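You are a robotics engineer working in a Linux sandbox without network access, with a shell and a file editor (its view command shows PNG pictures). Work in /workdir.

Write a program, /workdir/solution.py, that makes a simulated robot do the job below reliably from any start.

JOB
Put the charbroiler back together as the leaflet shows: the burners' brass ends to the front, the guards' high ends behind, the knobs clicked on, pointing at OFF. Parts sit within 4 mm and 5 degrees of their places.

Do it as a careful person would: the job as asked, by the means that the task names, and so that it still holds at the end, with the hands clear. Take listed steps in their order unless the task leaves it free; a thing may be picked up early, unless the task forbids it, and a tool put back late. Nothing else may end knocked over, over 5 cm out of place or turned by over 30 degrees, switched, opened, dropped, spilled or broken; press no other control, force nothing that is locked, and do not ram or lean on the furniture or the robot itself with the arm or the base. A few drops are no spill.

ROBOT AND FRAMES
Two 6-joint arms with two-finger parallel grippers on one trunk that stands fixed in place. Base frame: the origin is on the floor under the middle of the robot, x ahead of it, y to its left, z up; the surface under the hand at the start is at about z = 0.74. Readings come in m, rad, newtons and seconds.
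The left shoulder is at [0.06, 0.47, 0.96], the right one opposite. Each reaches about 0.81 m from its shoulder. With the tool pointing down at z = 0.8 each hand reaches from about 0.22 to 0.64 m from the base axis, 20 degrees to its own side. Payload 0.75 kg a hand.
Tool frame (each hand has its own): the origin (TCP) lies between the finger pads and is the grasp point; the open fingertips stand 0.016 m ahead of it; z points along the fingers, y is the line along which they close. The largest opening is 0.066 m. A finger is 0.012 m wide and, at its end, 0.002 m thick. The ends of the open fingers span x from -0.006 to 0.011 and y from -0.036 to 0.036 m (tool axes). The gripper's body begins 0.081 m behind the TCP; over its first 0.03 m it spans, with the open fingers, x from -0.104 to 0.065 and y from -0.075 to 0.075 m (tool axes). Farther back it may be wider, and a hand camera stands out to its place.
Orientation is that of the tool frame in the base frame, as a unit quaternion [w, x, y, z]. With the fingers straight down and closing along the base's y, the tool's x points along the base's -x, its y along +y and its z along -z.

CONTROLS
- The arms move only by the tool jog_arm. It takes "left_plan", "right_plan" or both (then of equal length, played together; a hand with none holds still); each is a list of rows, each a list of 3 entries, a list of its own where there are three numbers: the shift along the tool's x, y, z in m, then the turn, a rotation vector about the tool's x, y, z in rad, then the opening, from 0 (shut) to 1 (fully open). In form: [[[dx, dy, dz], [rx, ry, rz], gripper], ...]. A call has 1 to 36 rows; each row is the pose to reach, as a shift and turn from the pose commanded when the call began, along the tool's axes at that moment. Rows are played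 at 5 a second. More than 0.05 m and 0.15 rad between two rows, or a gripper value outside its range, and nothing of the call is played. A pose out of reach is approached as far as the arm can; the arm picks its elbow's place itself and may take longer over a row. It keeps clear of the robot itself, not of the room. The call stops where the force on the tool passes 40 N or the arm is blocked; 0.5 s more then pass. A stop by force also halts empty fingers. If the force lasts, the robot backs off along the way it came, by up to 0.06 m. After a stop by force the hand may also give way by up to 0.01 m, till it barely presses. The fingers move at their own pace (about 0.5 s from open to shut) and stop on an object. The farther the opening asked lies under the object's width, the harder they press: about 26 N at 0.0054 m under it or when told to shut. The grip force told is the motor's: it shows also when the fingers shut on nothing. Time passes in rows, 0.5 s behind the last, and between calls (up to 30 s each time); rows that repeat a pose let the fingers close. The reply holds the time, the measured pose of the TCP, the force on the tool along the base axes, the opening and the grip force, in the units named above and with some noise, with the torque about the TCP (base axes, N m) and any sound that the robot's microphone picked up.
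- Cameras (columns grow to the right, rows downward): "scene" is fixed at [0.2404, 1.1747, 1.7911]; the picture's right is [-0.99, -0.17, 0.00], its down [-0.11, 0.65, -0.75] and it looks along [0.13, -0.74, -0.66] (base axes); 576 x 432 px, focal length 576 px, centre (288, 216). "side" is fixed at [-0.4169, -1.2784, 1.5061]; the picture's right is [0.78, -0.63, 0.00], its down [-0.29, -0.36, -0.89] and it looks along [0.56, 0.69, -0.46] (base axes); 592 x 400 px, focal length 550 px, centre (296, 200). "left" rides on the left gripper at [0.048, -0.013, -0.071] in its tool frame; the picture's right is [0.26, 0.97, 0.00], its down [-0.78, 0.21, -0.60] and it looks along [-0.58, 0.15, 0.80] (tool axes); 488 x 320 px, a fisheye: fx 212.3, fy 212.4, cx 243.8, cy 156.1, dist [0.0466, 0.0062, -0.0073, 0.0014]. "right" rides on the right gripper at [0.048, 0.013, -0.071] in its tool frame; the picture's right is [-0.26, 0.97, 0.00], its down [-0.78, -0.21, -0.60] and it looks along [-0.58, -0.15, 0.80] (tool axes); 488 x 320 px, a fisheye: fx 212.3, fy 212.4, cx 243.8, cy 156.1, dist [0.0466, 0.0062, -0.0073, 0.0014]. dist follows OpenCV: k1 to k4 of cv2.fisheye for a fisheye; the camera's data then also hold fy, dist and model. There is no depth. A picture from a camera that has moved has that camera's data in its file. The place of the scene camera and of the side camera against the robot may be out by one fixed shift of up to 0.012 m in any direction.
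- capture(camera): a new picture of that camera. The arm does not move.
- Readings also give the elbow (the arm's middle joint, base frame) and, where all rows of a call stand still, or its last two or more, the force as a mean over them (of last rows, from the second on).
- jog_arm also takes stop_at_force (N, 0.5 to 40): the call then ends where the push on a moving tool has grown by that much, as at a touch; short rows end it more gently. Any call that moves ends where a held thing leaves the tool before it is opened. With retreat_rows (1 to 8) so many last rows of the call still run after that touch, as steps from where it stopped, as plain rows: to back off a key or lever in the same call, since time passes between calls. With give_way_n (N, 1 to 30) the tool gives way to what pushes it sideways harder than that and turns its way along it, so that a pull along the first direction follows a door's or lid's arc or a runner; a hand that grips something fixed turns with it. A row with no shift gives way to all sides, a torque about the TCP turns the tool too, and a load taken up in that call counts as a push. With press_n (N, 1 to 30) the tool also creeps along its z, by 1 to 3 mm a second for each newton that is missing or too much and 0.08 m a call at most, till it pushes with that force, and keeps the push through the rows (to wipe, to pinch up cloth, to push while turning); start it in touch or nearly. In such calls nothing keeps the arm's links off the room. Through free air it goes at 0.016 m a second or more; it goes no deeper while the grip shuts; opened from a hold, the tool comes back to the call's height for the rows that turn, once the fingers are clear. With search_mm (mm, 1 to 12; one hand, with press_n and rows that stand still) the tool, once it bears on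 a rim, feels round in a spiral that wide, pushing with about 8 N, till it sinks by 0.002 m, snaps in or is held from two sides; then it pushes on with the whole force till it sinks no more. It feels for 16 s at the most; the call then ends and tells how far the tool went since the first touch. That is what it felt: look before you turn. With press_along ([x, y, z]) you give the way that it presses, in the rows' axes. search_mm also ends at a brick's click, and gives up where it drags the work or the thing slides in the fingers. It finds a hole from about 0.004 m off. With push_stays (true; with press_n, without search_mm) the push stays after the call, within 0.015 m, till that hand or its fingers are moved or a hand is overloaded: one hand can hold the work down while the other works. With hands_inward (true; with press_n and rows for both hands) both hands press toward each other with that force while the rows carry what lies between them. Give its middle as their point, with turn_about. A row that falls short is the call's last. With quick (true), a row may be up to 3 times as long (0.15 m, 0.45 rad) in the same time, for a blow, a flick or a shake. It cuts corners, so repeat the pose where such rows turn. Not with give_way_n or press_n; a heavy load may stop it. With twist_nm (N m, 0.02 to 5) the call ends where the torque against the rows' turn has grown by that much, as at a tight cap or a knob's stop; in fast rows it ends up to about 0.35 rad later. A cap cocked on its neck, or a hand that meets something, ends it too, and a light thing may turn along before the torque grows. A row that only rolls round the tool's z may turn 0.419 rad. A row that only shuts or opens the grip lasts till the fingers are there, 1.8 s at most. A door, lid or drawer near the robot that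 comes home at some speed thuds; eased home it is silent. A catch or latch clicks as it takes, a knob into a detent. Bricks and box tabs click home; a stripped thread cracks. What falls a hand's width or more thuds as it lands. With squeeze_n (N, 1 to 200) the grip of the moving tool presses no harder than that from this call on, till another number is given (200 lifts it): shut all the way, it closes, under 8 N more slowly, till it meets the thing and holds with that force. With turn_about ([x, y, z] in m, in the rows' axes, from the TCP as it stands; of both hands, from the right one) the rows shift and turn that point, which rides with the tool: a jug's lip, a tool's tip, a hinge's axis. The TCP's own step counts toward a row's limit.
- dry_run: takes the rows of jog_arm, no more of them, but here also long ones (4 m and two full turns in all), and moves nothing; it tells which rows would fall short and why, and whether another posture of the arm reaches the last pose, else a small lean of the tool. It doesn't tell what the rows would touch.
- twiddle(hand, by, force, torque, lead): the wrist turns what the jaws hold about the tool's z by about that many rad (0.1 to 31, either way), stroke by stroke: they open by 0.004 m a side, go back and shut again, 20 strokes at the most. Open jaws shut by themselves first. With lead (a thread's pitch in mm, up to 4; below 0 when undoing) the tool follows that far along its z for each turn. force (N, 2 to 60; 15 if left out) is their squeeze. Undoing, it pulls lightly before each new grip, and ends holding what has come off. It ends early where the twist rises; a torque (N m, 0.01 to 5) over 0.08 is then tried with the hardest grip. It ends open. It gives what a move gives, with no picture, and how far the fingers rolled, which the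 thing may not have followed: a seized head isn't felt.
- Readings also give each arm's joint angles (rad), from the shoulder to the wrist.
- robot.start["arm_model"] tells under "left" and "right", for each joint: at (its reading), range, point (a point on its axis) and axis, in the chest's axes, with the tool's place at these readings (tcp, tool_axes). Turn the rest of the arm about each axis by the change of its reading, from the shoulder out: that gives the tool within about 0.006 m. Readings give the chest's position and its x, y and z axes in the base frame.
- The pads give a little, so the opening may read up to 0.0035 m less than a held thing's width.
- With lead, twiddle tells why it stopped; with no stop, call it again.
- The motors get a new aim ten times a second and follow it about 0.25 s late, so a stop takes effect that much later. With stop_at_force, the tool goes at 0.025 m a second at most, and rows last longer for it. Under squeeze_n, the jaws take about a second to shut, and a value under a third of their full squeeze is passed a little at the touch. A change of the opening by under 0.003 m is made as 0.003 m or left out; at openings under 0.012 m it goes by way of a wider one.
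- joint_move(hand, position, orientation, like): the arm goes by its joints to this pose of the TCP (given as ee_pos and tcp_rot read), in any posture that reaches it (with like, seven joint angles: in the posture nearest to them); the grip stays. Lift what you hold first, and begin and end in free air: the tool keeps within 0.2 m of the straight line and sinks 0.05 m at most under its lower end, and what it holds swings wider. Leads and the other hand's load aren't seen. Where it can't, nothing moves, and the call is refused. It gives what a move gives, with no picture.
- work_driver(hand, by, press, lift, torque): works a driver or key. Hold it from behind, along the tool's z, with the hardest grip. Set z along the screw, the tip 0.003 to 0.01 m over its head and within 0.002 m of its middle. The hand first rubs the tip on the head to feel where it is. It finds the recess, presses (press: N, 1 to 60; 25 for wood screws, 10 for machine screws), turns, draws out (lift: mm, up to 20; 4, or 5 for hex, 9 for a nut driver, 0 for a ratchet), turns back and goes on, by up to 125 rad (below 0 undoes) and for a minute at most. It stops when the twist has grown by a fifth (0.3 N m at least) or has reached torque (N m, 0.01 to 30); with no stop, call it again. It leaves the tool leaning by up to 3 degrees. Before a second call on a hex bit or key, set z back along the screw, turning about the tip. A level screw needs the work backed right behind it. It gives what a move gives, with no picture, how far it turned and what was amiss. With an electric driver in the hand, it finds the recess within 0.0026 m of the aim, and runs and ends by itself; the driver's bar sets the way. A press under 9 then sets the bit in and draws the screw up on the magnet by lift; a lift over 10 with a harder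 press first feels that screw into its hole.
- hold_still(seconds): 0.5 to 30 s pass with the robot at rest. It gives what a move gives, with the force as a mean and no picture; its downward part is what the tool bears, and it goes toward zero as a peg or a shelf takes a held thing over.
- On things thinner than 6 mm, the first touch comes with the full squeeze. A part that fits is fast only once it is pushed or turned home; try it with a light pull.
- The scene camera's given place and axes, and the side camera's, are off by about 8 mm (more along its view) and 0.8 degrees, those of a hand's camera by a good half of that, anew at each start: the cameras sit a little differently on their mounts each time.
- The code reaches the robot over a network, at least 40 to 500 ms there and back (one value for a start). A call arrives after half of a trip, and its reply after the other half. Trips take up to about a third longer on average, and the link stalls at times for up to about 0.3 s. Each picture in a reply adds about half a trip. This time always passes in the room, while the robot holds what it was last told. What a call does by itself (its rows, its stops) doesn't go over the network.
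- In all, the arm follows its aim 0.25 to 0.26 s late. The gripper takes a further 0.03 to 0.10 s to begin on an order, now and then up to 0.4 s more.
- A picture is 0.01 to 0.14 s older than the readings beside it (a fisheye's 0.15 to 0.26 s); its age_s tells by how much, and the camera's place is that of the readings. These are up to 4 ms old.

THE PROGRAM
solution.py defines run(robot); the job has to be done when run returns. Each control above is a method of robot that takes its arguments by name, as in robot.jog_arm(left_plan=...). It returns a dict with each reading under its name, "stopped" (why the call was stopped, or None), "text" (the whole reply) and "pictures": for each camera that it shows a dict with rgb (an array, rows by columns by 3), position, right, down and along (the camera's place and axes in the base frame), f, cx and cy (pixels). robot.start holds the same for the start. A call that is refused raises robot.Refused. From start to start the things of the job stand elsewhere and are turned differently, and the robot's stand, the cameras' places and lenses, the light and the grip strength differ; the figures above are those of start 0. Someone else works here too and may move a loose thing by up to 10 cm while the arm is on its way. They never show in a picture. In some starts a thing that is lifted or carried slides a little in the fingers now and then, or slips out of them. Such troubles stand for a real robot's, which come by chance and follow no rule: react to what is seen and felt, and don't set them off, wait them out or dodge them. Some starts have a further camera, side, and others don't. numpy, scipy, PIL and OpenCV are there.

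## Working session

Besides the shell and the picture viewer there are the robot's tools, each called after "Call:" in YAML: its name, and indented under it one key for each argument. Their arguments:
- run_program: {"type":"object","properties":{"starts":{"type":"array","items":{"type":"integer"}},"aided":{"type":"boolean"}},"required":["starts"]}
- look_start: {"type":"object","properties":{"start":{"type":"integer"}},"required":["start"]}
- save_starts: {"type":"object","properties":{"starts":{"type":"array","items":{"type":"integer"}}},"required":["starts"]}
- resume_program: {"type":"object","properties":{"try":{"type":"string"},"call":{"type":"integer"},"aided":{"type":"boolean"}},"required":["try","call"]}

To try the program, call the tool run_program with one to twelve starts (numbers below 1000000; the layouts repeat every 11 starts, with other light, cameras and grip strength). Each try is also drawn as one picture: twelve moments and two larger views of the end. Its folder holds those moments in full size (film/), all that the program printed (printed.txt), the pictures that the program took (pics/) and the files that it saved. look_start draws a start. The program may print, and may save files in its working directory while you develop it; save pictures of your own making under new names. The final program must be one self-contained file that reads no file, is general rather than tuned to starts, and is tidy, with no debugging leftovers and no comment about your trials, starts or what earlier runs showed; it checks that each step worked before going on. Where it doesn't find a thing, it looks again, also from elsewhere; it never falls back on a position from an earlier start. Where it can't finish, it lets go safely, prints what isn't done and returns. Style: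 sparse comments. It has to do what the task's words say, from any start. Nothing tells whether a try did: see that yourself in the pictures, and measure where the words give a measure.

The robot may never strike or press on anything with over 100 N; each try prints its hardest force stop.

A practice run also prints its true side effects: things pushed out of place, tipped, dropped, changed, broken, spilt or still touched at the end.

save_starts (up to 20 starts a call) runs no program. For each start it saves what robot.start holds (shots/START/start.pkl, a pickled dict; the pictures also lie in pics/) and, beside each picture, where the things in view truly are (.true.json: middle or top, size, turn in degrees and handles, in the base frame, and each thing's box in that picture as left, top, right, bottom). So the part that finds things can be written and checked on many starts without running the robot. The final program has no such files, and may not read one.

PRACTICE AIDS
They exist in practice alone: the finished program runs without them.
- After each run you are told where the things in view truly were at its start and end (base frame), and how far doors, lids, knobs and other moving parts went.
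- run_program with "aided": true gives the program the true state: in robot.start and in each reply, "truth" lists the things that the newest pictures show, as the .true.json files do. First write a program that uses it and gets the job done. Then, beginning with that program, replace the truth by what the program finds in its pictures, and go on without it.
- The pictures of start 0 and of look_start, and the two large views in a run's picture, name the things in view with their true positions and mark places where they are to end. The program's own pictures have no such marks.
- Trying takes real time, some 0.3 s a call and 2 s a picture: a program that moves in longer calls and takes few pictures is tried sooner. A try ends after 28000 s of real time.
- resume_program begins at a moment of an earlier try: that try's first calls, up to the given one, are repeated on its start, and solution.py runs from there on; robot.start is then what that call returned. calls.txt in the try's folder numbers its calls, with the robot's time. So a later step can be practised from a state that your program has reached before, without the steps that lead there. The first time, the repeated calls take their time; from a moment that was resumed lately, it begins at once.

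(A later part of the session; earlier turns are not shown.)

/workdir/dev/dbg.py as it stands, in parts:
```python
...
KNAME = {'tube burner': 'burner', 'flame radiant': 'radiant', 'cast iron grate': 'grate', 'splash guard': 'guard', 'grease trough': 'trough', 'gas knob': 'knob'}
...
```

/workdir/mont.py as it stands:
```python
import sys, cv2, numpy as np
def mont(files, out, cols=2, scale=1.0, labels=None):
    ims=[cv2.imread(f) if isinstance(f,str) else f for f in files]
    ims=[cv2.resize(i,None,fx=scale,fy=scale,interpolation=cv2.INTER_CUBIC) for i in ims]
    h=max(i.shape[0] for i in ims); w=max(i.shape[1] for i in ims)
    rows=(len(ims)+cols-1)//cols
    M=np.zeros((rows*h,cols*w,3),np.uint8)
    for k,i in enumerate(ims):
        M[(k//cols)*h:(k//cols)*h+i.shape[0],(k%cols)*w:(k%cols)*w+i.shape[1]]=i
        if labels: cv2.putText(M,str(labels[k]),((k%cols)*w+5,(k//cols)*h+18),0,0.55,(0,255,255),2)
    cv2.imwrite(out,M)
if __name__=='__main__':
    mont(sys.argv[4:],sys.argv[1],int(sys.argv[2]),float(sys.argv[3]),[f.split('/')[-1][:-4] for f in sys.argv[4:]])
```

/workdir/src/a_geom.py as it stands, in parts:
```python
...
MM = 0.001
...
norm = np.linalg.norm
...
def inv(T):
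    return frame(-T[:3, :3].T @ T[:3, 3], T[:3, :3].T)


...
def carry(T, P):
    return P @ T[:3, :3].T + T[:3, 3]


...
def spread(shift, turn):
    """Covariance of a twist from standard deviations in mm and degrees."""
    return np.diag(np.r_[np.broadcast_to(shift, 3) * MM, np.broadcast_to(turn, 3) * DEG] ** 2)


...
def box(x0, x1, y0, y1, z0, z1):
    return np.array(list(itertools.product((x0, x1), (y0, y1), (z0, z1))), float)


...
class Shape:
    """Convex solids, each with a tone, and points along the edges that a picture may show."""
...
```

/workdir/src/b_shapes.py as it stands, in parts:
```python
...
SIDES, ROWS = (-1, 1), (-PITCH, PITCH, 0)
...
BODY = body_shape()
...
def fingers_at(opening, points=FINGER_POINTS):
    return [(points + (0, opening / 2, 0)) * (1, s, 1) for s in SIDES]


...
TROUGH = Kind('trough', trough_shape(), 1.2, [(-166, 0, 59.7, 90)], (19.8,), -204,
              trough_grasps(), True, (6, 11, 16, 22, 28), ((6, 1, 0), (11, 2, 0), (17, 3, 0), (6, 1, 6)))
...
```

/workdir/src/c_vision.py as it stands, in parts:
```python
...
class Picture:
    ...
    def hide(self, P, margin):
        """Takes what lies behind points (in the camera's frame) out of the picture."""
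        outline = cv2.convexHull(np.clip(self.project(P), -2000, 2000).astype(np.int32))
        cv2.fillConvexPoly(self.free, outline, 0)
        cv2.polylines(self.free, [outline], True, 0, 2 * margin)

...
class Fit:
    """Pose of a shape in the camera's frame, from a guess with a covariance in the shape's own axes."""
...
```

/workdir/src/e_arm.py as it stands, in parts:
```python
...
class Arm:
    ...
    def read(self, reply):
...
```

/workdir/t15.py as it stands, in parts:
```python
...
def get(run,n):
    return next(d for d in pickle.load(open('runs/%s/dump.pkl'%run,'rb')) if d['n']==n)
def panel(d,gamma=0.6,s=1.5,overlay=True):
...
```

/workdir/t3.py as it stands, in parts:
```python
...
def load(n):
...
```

```bash
cd /workdir && cat t15.py t19.py | head -70; cat t18.py | head -70
```

```text
exec(open('off.py').read())
import sys
K={k.name:k for k in KINDS}
def get(run,n):
    return next(d for d in pickle.load(open('runs/%s/dump.pkl'%run,'rb')) if d['n']==n)
def panel(d,gamma=0.6,s=1.5,overlay=True):
    pic=Picture(d['raw']); im=(255*(pic.rgb/255)**gamma).astype(np.uint8); im=cv2.resize(im,None,fx=s,fy=s,interpolation=cv2.INTER_CUBIC)
    if overlay:
      for i,(k,T,seat) in enumerate(d['parts']):
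        if norm(T[:3,3]-d['camera'][:3,3])>.3: continue
        E=Edges(pic,K[k].shape,inv(d['camera'])@T,spacing=7)
        for u in E.uv: cv2.circle(im,tuple(int(x) for x in ((u+.5)*s-.5).round()),1,(0,255,0) if i==d['load'] else (0,200,255),-1)
    cv2.putText(im,str(d['n']),(5,20),0,.7,(255,255,0),2)
    return im
if __name__=='__main__':
    ims=[panel(get(*(a.split(':')[0],int(a.split(':')[1])))) for a in sys.argv[1:]]
    if len(ims)%2: ims.append(0*ims[0])
    cv2.imwrite('view/a.png',np.vstack([np.hstack(ims[i:i+2]) for i in range(0,len(ims),2)])[...,::-1])
exec(open('t3.py').read().split("if __name__")[0])
def restore(run,why,k=0,n=None):
    D=pickle.load(open('runs/%s/snaps.pkl'%run,'rb')); S=[s for s in D['snaps'] if s['why']==why and (n is None or s['n']>=n)][k]
    r=Fake(); r.start=D['start']; B=Bench(r); B.body,B.far,B.wide=S['body'],S['far'],S['wide']
    for name,T,seat,level,home in S['parts']:
        p=Part(K[name],T); p.seat,p.level,p.home=seat,level,home; B.parts.append(p)
    for a,d,l in zip(B.arms,S['arms'],S['loads']): a.__dict__.update(d); a.part=None if l is None else B.parts[l]
    return B,S
def parts_room(B,arm,q):
    tool,fingers=arm.tool(q),np.vstack(fingers_at(arm.opening))
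    G=[carry(tool,fingers),carry(tool,PALM_POINTS),arm.forearm(q)]+([carry(tool@arm.held,arm.part.kind.points)] if arm.part else [])
    return np.array([[B.bounds(P),B.gap(P,arm.part,.1)] for P in G]).ravel()/MM
if __name__=='__main__':
    np.set_printoptions(precision=2,suppress=True,linewidth=200)
    B,S=restore(sys.argv[1],'route'); arm=B.arms[HANDS.index(S['hand'])]
    for q in (arm.q,S['goal']):
        tool=arm.tool(q)
        for height in np.arange(0,9)*30*MM:
            raised = shifted(tool, height * UP)
            wrist = raised[:3, 3] - HAND * raised[:3, 2] - arm.shoulder
            rung = arm.joints(shifted(raised, -unit(wrist) * max(norm(wrist) - 0.585, 0)))
            print(rung,arm.tool(rung)[:3,3],parts_room(B,arm,rung).round())
# kinematic dry run of the whole job: python3 t18.py 2 3 ...
exec(open('t3.py').read().split("if __name__")[0])
V=os.environ.get('V')
def move(a,path,pace=FAST,touching=False):
    a.q=np.array(path[-1]); a.command=chain(a.q)[0]
    if a.part: a.part.pose=a.tool()@a.held
Arm.move=move; Arm.anchor=lambda a:None; Arm.send=lambda a,*x,**k:{'text':'click','stopped':None}
PEND=[0]
def sf(a,w): a.opening=w if w or not PEND[0] else PEND[0]-1*MM; a.grip=w/.066
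Arm.set_fingers=sf
def creep(a,goal,*x,**k):
    q=a.joints(goal)
    if not allowed(q,.08): raise Halted('cannot reach')
    if q[1]<a.q[1] and not a.can_lift(a.q): q=a.trimmed(goal,goal[:3,3],1.0)
    move(a,[q])
Arm.creep=creep
Bench.look=lambda b,a:None; Bench.measure=lambda *a,**k:True
ot=Job.take
def take(j,part,s):
    PEND[0]=s.width; ot(j,part,s); PEND[0]=0
Job.take=take
Job.press_on=lambda j,a,s:creep(a,s@inv(a.held))
Job.square_up=lambda *a:None
viewpoints=lambda b,a,p:[a.q]
ST=dict()
oroute=find_route
FAILS=[]
def find_route(b,a,goal,*x,**k):
    t=time.time()
    try: r=oroute(b,a,goal,*x,**k)
    except Halted:
        print('  NO ROUTE',a.hand,a.part and a.part.kind.name,a.tool()[:3,3],a.tool(goal)[:3,3],'%.1fs'%(time.time()-t)); r=[goal]
    ST['route'].append(time.time()-t); return r
op=Plan.__init__
def pi(P,b,part,*a,**k):
    t=time.time(); op(P,b,part,*a,**k); ST['plan'].append(time.time()-t)
    if not any(x.part for x in b.arms):
        ST['txt'].append('%s%.0f%s'%(part.kind.name[:2],P.cost,'R' if len(P.steps)>2 else ''))
        if V: print(part.kind.name,'%.2f %.2f'%tuple(part.pose[:2,3]),'cost %.1f %.1fs'%(P.cost,time.time()-t),P.steps[-1].spot.seat if P.steps else None,' | '.join(desc(s) for s in P.steps[:1]+P.steps[-1:]),len(P.steps))
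Plan.__init__=pi
ork=Job.rake
def rk(j,part,r): ST['txt'].append('<%.0f%s%s>'%(norm(r.shift)/MM,'L' if r.lengthwise else '','' if r.opening else 's')); ork(j,part,r)
Job.rake=rk
for n in map(int,sys.argv[1:]):
    J=Job.__new__(Job); J.bench=B=load(n); ST.update(route=[],plan=[],txt=[])
    for a in B.arms: move(a,[posture(a,*PARK)]); a.opening=.066
    for kind in KINDS:
        if kind.name not in os.environ.get('K',kind.name) or not J.install(kind):
            if kind.name in os.environ.get('K',kind.name): ST['txt'].append('FAIL')
            for a in B.arms: a.hold(None); move(a,[posture(a,*PARK)])
            for p in J.loose(kind): p.seat=J.free_seats(kind)[0]; p.pose=B.body@kind.seats[p.seat]
    print(n,' '.join(ST['txt']),'| route %d %.0fs max %.1f plan %.0fs max %.1f'%(len(ST['route']),sum(ST['route']),max(ST['route']),sum(ST['plan']),max(ST['plan'])),flush=True)
```

```bash
cd /workdir && cat > t25.py <<'EOF'
exec(open('t15.py').read().split("if __name__")[0])
import glob
np.set_printoptions(precision=1,suppress=True,linewidth=200)
def tshape(w=22,L=100,t=2,h=40,fl=2):
    solids=[box(-L,L,s*w,s*(w-t),0,h) for s in SIDES]+[box(s*L,s*(L-t),t-w,w-t,0,h) for s in SIDES]+[box(t-L,L-t,t-w,w-t,0,fl)]
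    return Shape([(v,'steel') for v in solids])
models={'old':TROUGH.shape,'t1':tshape(t=1,fl=1.5),'t1.5':tshape(t=1.5,fl=1.5),'t2':tshape(),'t3':tshape(t=3,fl=3),'t4':tshape(t=4,fl=4)}
res={k:[] for k in models}
for f in sorted(glob.glob('runs/02[12]*/dump.pkl')):
    for d in pickle.load(open(f,'rb')):
        for i,(k,T,seat) in enumerate(d['parts']):
            if k!='trough' or norm(T[:3,3]-d['camera'][:3,3])>.22: continue
            ts=[t for t in d['truth'] or [] if KNAME.get(t['name'])=='trough']
            if not ts or ts[0]['tilt']>2 or abs(T[2,3]-.74)>.07 and i!=d['load']: continue
            pic=Picture(d['raw'])
            for P in fingers_at(d['opening']): pic.hide(carry(inv(d['mount']),P),3)
            row=[]
            for name,S in models.items():
                fit=Fit(pic,S,inv(d['camera'])@T,spread((3,2,2),(1.5,1.5,1)),[(BODY,inv(d['camera'])@d['body'])],tries=1500)
                mid=carry(d['W']@d['camera']@fit.pose,np.array([0,0,.02]))
                e=(np.array(ts[0]['centre'])-mid)@(d['W']@T)[:3,:3]/MM
                res[name].append((fit.support,*e)); row.append('%.2f %s'%(fit.support,e))
            print(f[5:16],d['n'],i==d['load'],' | '.join(row[j] for j in (0,3,4)))
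for k,v in res.items(): v=np.array(v); print(k,'%.3f'%v[:,0].mean(),np.sqrt((v[:,1:]**2).mean(0)))
EOF
python3 t25.py | tail -42
```

```text
022_start14 229 False 0.60 [-0.8  2.  -0.5] | 0.64 [1.8 0.6 1.7] | 0.53 [1.3 0.5 0.3]
022_start14 231 False 0.52 [-0.9  2.  -0.6] | 0.54 [ 0.9  1.4 -0.2] | 0.49 [ 0.6  1.3 -0.8]
022_start14 239 True 0.45 [-1.1  3.4 -0.4] | 0.48 [0.5 1.  0.1] | 0.42 [ 1.2  1.6 -0.7]
022_start14 242 True 0.53 [-1.7  3.1 -4.2] | 0.54 [ 0.1  1.4 -1.5] | 0.55 [ 0.1  0.8 -1.9]
022_start14 244 True 0.53 [-2.2  2.6 -4.6] | 0.54 [-0.4  0.7 -1.3] | 0.55 [-0.4  0.4 -1.6]
022_start14 269 True 0.35 [-2.2  2.6 -9. ] | 0.40 [-0.4  6.3 -5.6] | 0.35 [-0.6  5.3 -5.9]
022_start17 288 False 0.66 [-2.6 -2.8  1.9] | 0.67 [ 0.9 -2.4  1.4] | 0.54 [-2.4 -2.3 -0.9]
022_start17 290 False 0.58 [-0.3 -2.9  1.7] | 0.58 [-1.1 -2.3  1.1] | 0.46 [-1.1 -2.3 -0. ]
022_start17 298 True 0.49 [-4.3 -1.4 -0.8] | 0.59 [-2.4 -2.8  1.9] | 0.47 [-3.3 -2.2 -0.8]
022_start17 300 True 0.58 [ 0.4  1.4 -0.1] | 0.62 [-0.4 -0.2  1.3] | 0.53 [-1.   0.3  0.8]
022_start17 304 True 0.55 [1.  2.9 0.4] | 0.64 [0.1 1.1 1.2] | 0.58 [-0.9  1.1  3. ]
022_start17 306 True 0.53 [0.4 1.3 1. ] | 0.47 [-2.9  0.1  1.6] | 0.56 [-2.1  3.8 -2.1]
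022_start17 312 False 0.65 [0.  1.5 0.8] | 0.63 [-0.1  2.2  1.2] | 0.63 [-1.4  2.3 -0.5]
022_start17 328 False 0.63 [0.2 0.9 1.4] | 0.54 [ 0.6  1.8 -0.7] | 0.58 [-1.4  2.3  0.2]
022_start17 333 False 0.59 [ 1.2  1.5 -0.3] | 0.57 [-1.   0.9  0.5] | 0.61 [-2.7  2.8 -4.3]
022_start17 335 False 0.51 [-2.8  1.5 -0.2] | 0.55 [-1.2  0.5  0.8] | 0.55 [-1.9  2.5 -2.7]
022_start17 341 False 0.55 [0.6 1.8 1.1] | 0.66 [-1.3  2.7 -1.2] | 0.56 [-1.7  3.  -1.8]
022_start17 354 False 0.62 [-0.5  1.9  0.3] | 0.59 [-2.9  2.9 -0.8] | 0.54 [-1.6  1.3 -1. ]
022_start17 356 False 0.64 [-1.   1.8  0.5] | 0.59 [0.1 3.2 0.4] | 0.60 [-1.6  1.5 -0.9]
022_start17 361 False 0.62 [-0.7  1.8  0.8] | 0.62 [1.9 0.6 1.3] | 0.60 [ 0.1  1.2 -0.3]
022_start17 364 False 0.67 [-0.   1.2  1.2] | 0.55 [-0.4  3.3  1. ] | 0.60 [-1.6  1.6 -0.1]
022_start17 369 False 0.68 [0.1 1.2 1.1] | 0.54 [0.9 1.3 0.8] | 0.61 [-1.2  1.6 -0.7]
022_start17 371 False 0.62 [-0.6  0.5  0.9] | 0.64 [3.6 0.8 1.7] | 0.61 [-2.4  1.7 -0.5]
022_start17 377 False 0.68 [0.5 1.3 1. ] | 0.72 [-0.8  1.9 -0. ] | 0.63 [2.  2.7 2.7]
022_start17 396 False 0.71 [-0.5  0.3  1.8] | 0.58 [-1.3 -0.   1.5] | 0.57 [-0.3  0.4 -0.7]
022_start17 398 False 0.64 [-0.   0.1  2.1] | 0.60 [-0.2  0.4  0.6] | 0.54 [-0.   0.3  0.2]
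022_start17 406 False 0.69 [-0.8  0.2  1.6] | 0.57 [-0.4 -0.2  1.7] | 0.56 [-0.3  0.1 -0.5]
022_start17 410 False 0.52 [-0.2  1.3  1.7] | 0.41 [-0.4  1.8  1.3] | 0.46 [0.  0.1 0.1]
022_start17 412 False 0.46 [0.2 1.3 1.7] | 0.42 [-1.1  1.6  0.3] | 0.44 [-2.1  0.5 -0.6]
022_start17 420 False 0.48 [0.1 1.3 2.1] | 0.46 [-1.7  1.5  0.9] | 0.45 [0.6 0.6 0.8]
022_start17 422 False 0.58 [-1.   1.3  0.7] | 0.50 [ 2.3  1.5 -1.1] | 0.46 [ 3.1  2.1 -1.8]
022_start17 425 False 0.53 [ 0.8  0.5 -0.9] | 0.48 [0.4 0.7 0.2] | 0.51 [-1.  -0.1 -0.5]
022_start17 427 False 0.62 [ 1.7  1.  -0.3] | 0.53 [-0.1  0.3  0. ] | 0.50 [ 0.2  0.1 -0.2]
022_start20 181 False 0.50 [-1.8  0.2 -1.7] | 0.55 [-1.7  1.  -0.6] | 0.53 [-0.5  1.  -1.3]
022_start20 183 False 0.48 [-1.8 -1.7 -0. ] | 0.58 [-0.9 -0.3  0.1] | 0.57 [-0.5 -0.7 -0.8]
022_start20 192 True 0.64 [ 1.2 -1.  -2.4] | 0.60 [-0.4 -0.4 -0.6] | 0.62 [-0.4 -0.9  0.8]
old 0.560 [9.3 1.5 1.8]
t1 0.562 [9.3 1.6 2.1]
t1.5 0.541 [9.1 1.5 1.7]
t2 0.544 [9.1 1.3 1.8]
t3 0.539 [9.  1.3 1.6]
t4 0.528 [9.  1.3 1.5]
```

```bash
cd /workdir && cat > t26.py <<'EOF'
exec(open('t15.py').read().split("if __name__")[0])
ims=[panel(get(*(a.split(':')[0],int(a.split(':')[1]))),gamma=1.0,s=1.5,overlay=False) for a in sys.argv[1:]]
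cv2.imwrite('view/a.png',np.vstack([np.hstack(ims[i:i+2]) for i in range(0,len(ims),2)])[...,::-1])
EOF
python3 t26.py 022_start14:231 022_start17:290 022_start17:304 022_start17:312
```

```text
(no output)
```

View /workdir/view/a.png

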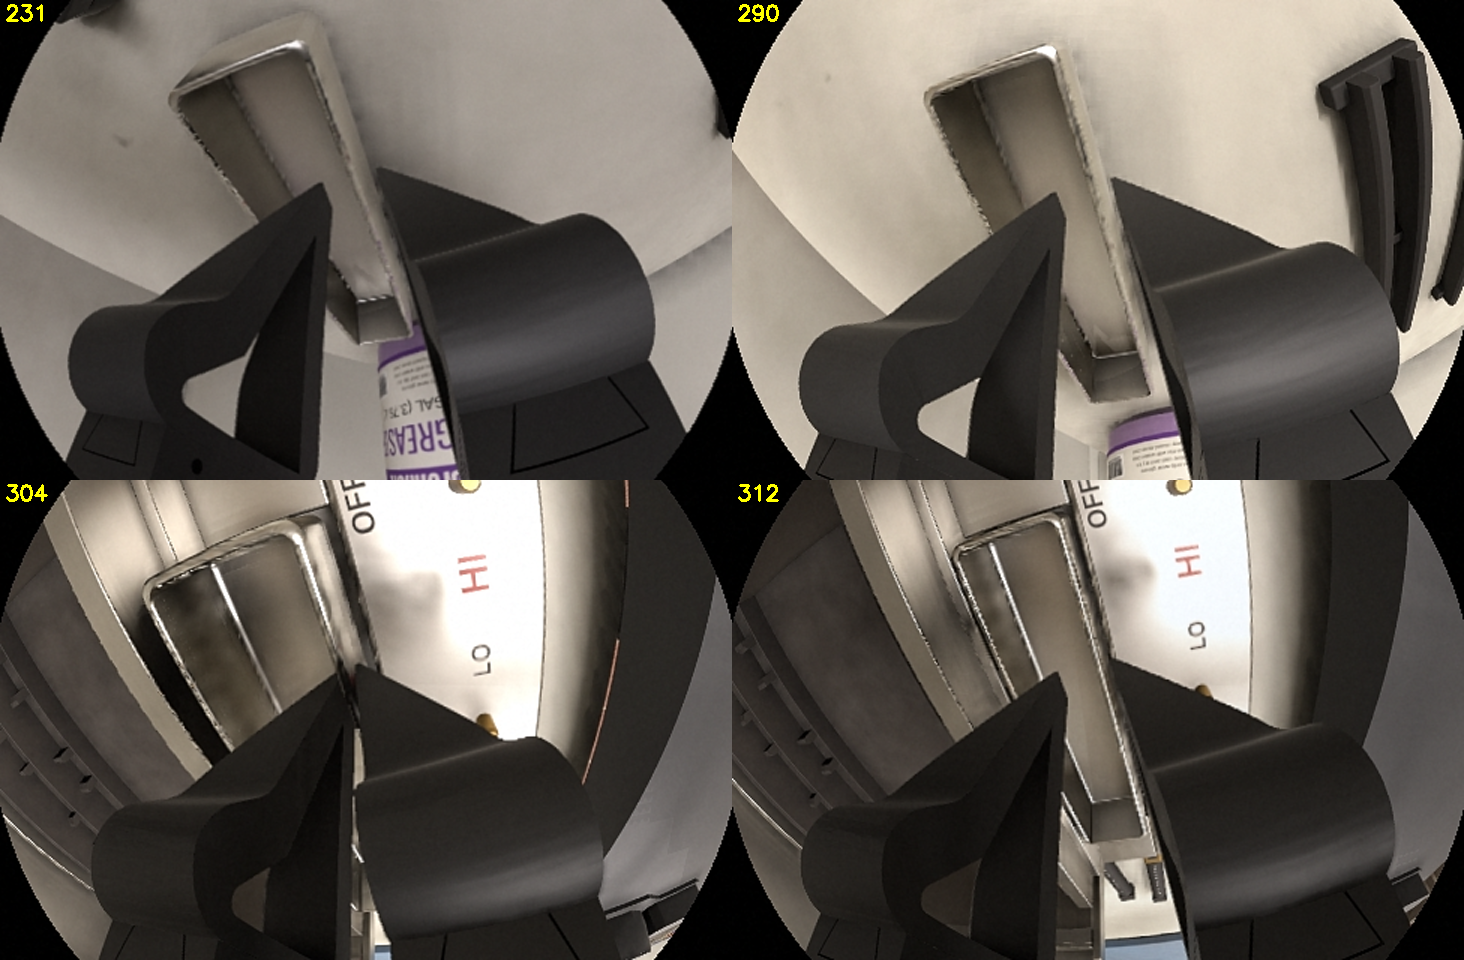

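```bash
cd /workdir && grep -h -E "PLAN (trough|guard)|fingers 0.0" runs/022*/log.txt runs/021*/log.txt | grep -A1 -E "PLAN (trough|guard)" | grep -B1 fingers | cut -c1-150 | awk '/PLAN/{k=$3; w=$0; sub(/.*seat [^ ]* /,"",w); w=substr(w,1,30)} /fingers/{print k, w, $5, $6}' | sort | head -40; cat t7.py | head -30; cat off.py | head -40
```

```text
guard l p-16 r0 o14 w2 t0 z0 op7.0 h 2.5 F33
guard l p-8 r0 o1 w2 t0 z0 op7.0 h50 2.5 F33
guard l p-8 r0 o1 w2 t0 z0 op7.0 h50 2.7 F24
guard l p0 r0 o12 w2 t0 z0 op7.0 h50 2.5 F26
guard l p0 r0 o12 w2 t0 z0 op7.0 h50 2.5 F33
guard l p16 r0 o10 w2 t0 z0 op7.0 h5 2.5 F27
guard l p16 r0 o10 w2 t0 z0 op7.0 h5 2.5 F28
guard l p16 r0 o10 w2 t0 z0 op7.0 h5 2.5 F33
guard l p16 r0 o14 w2 t0 z0 op7.0 h6 2.5 F33
guard l p24 r0 o14 w2 t0 z0 op7.0 h5 2.5 F33
guard l p24 r0 o14 w2 t0 z0 op7.0 h5 2.5 F33
guard l p32 r0 o15 w2 t0 z0 op7.0 h5 2.5 F28
guard l p32 r0 o15 w2 t0 z0 op7.0 h5 2.5 F28
guard l p40 r0 o16 w2 t0 z0 op7.0 h9 2.5 F28
guard l p8 r0 o11 w2 t0 z0 op7.0 h50 2.7 F24
guard l p8 r0 o13 w2 t0 z0 op7.0 h50 2.5 F26
guard r p-32 r0 o15 w2 t0 z0 op7.0 h 2.5 F28
guard r p16 r0 o14 w2 t-0 z0 op7.0 h 2.5 F33
guard r p16 r0 o14 w2 t0 z0 op7.0 h5 2.5 F33
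guard r p16 r0 o14 w2 t0 z0 op7.0 h5 2.7 F24
guard r p24 r0 o14 w2 t0 z0 op7.0 h5 2.5 F26
guard r p24 r0 o14 w2 t0 z0 op7.0 h5 2.5 F28
guard r p24 r0 o14 w2 t0 z0 op7.0 h5 2.5 F33
trough r p-1 r-1 o50 w1 t0 z0 op7.0 h 10.9 F33
trough r p-16 r0 o53 w1 t0 z0 op7.0 h 2.5 F24
trough r p-24 r0 o1 w1 t0 z0 op7.0 h5 2.5 F27
trough r p-7 r-1 o-54 w1 t0 z0 op7.0  10.8 F28
trough r p-8 r0 o-54 w1 t-6 z0 op7.0  2.5 F33
trough r p-8 r0 o-54 w1 t0 z0 op7.0 h 2.5 F28
trough r p0 r0 o54 w1 t0 z0 op7.0 h50 2.5 F34
trough r p16 r0 o1 w1 t-0 z0 op7.0 h5 2.5 F28
trough r p6 r-0 o0 w1 t0 z0 op3.5 h46 11.0 F26
trough r p8 r0 o0 w1 t-0 z0 op7.0 h50 2.5 F28
trough r p8 r0 o0 w1 t-0 z0 op7.0 h50 2.8 F28
trough r p8 r0 o0 w1 t-22 z2 op7.0 h5 2.5 F26
exec(open('off.py').read())
import sys
M=pickle.load(open(sys.argv[1]+'/moves.pkl','rb'))
a,b=int(sys.argv[2]),int(sys.argv[3])
np.set_printoptions(precision=0,suppress=True,linewidth=220)
f=lambda v:' '.join('%4.0f'%x for x in v)
for m in M:
    if a<=m['n']<=b:
        print('%3d %s %s r%d %-4s'%(m['n'],m['hand'][0],'S' if m['pace']<.01 else 'F',m['rest'],(m['load'] or '')[:4]),'dc',f((m['c']-m['c0'])*1e3),'| dq',f((m['q']-m['q0'])*1e3),'| q-c',f((m['q']-m['c'])*1e3),'| F',f(m['force']))
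import pickle, time, json, glob
for f in sorted(glob.glob('/workdir/src/*.py')): exec(compile(open(f).read(),f,'exec'))
from mont import mont
np.set_printoptions(precision=3, suppress=True, linewidth=170)
def draw(pic,items,s=2,gamma=.6):
    im=cv2.resize((255*(pic.rgb[...,::-1]/255)**gamma).astype(np.uint8),None,fx=s,fy=s,interpolation=cv2.INTER_CUBIC)
    for e,hit in items:
        for k,uv in enumerate(e.uv):
            h=1 if hit is None else hit[k]
            cv2.circle(im,tuple(np.rint(((uv+.5)*s-.5)*8).astype(int)),6,(0,255,0) if h>.4 else (0,0,255),-1,cv2.LINE_AA,3)
    return im
def darkmask(pic,hand):
    poly=np.array([[0,320],[0,205],[50,200],[171,122],[186,144],[164,320],[0,320],[408,320],[315,112],[315,84],[488,108],[488,320]])
    if hand=='left': poly=poly*[-1,1]+[487,0]+[-0,10]
    m=np.zeros_like(pic.free); cv2.fillPoly(m,[poly.astype(np.int32)],1); return cv2.dilate(m,np.ones((9,9),np.uint8))
KNAME={'tube burner':'burner','flame radiant':'radiant','cast iron grate':'grate','splash guard':'guard','grease trough':'trough','gas knob':'knob'}
def tpose(t):
    k=KNAME[t['name']]; return k,flat(t['centre'][0],t['centre'][1],(t['yaw']+(0 if k=='trough' else 90))*DEG,t['foot_top_z'][0])
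def truth(n):
    seen={}
    for f in glob.glob('/workdir/shots/%d/pics/*.true.json'%n):
        for t in json.load(open(f))['things']: seen[tuple(t['centre'])]=t
    return [tpose(t) for t in seen.values() if t['name'] in KNAME]
def views(run):
    st,log=pickle.load(open('/workdir/runs/%s/log.pkl'%run,'rb')); last=st; out=[]
    for e in log:
        if e[0]=='go': last=e[4]
        elif e[1] in HANDS: out.append((e[1],e[4]['pictures'][e[1]],last))
    return out
def surveys():
    return {int(d.split('start')[1]):d for d in sorted(glob.glob('/workdir/runs/01[01]_start*'))}
class Fake: pass
def calibrated(n):
    st,log=pickle.load(open(surveys()[n]+'/log.pkl','rb')); r=Fake(); r.start=st
    body,*cal=pickle.load(open('/workdir/cal.pkl','rb'))[n]; V=[]; arms=[]
    for h,c in zip(HANDS,cal):
        arm=Arm(r,h); arm.mount,arm.errors,arm.cov=c; arms.append(arm)
        for q,p in [(q,Picture(p)) for c,q,p in log if c==h][1:]:
            for P in fingers_at(.066): p.hide(carry(inv(arm.mount),P),3)
            arm.q=q; V.append((p,arm.camera(),arm.camera_cov()))
```

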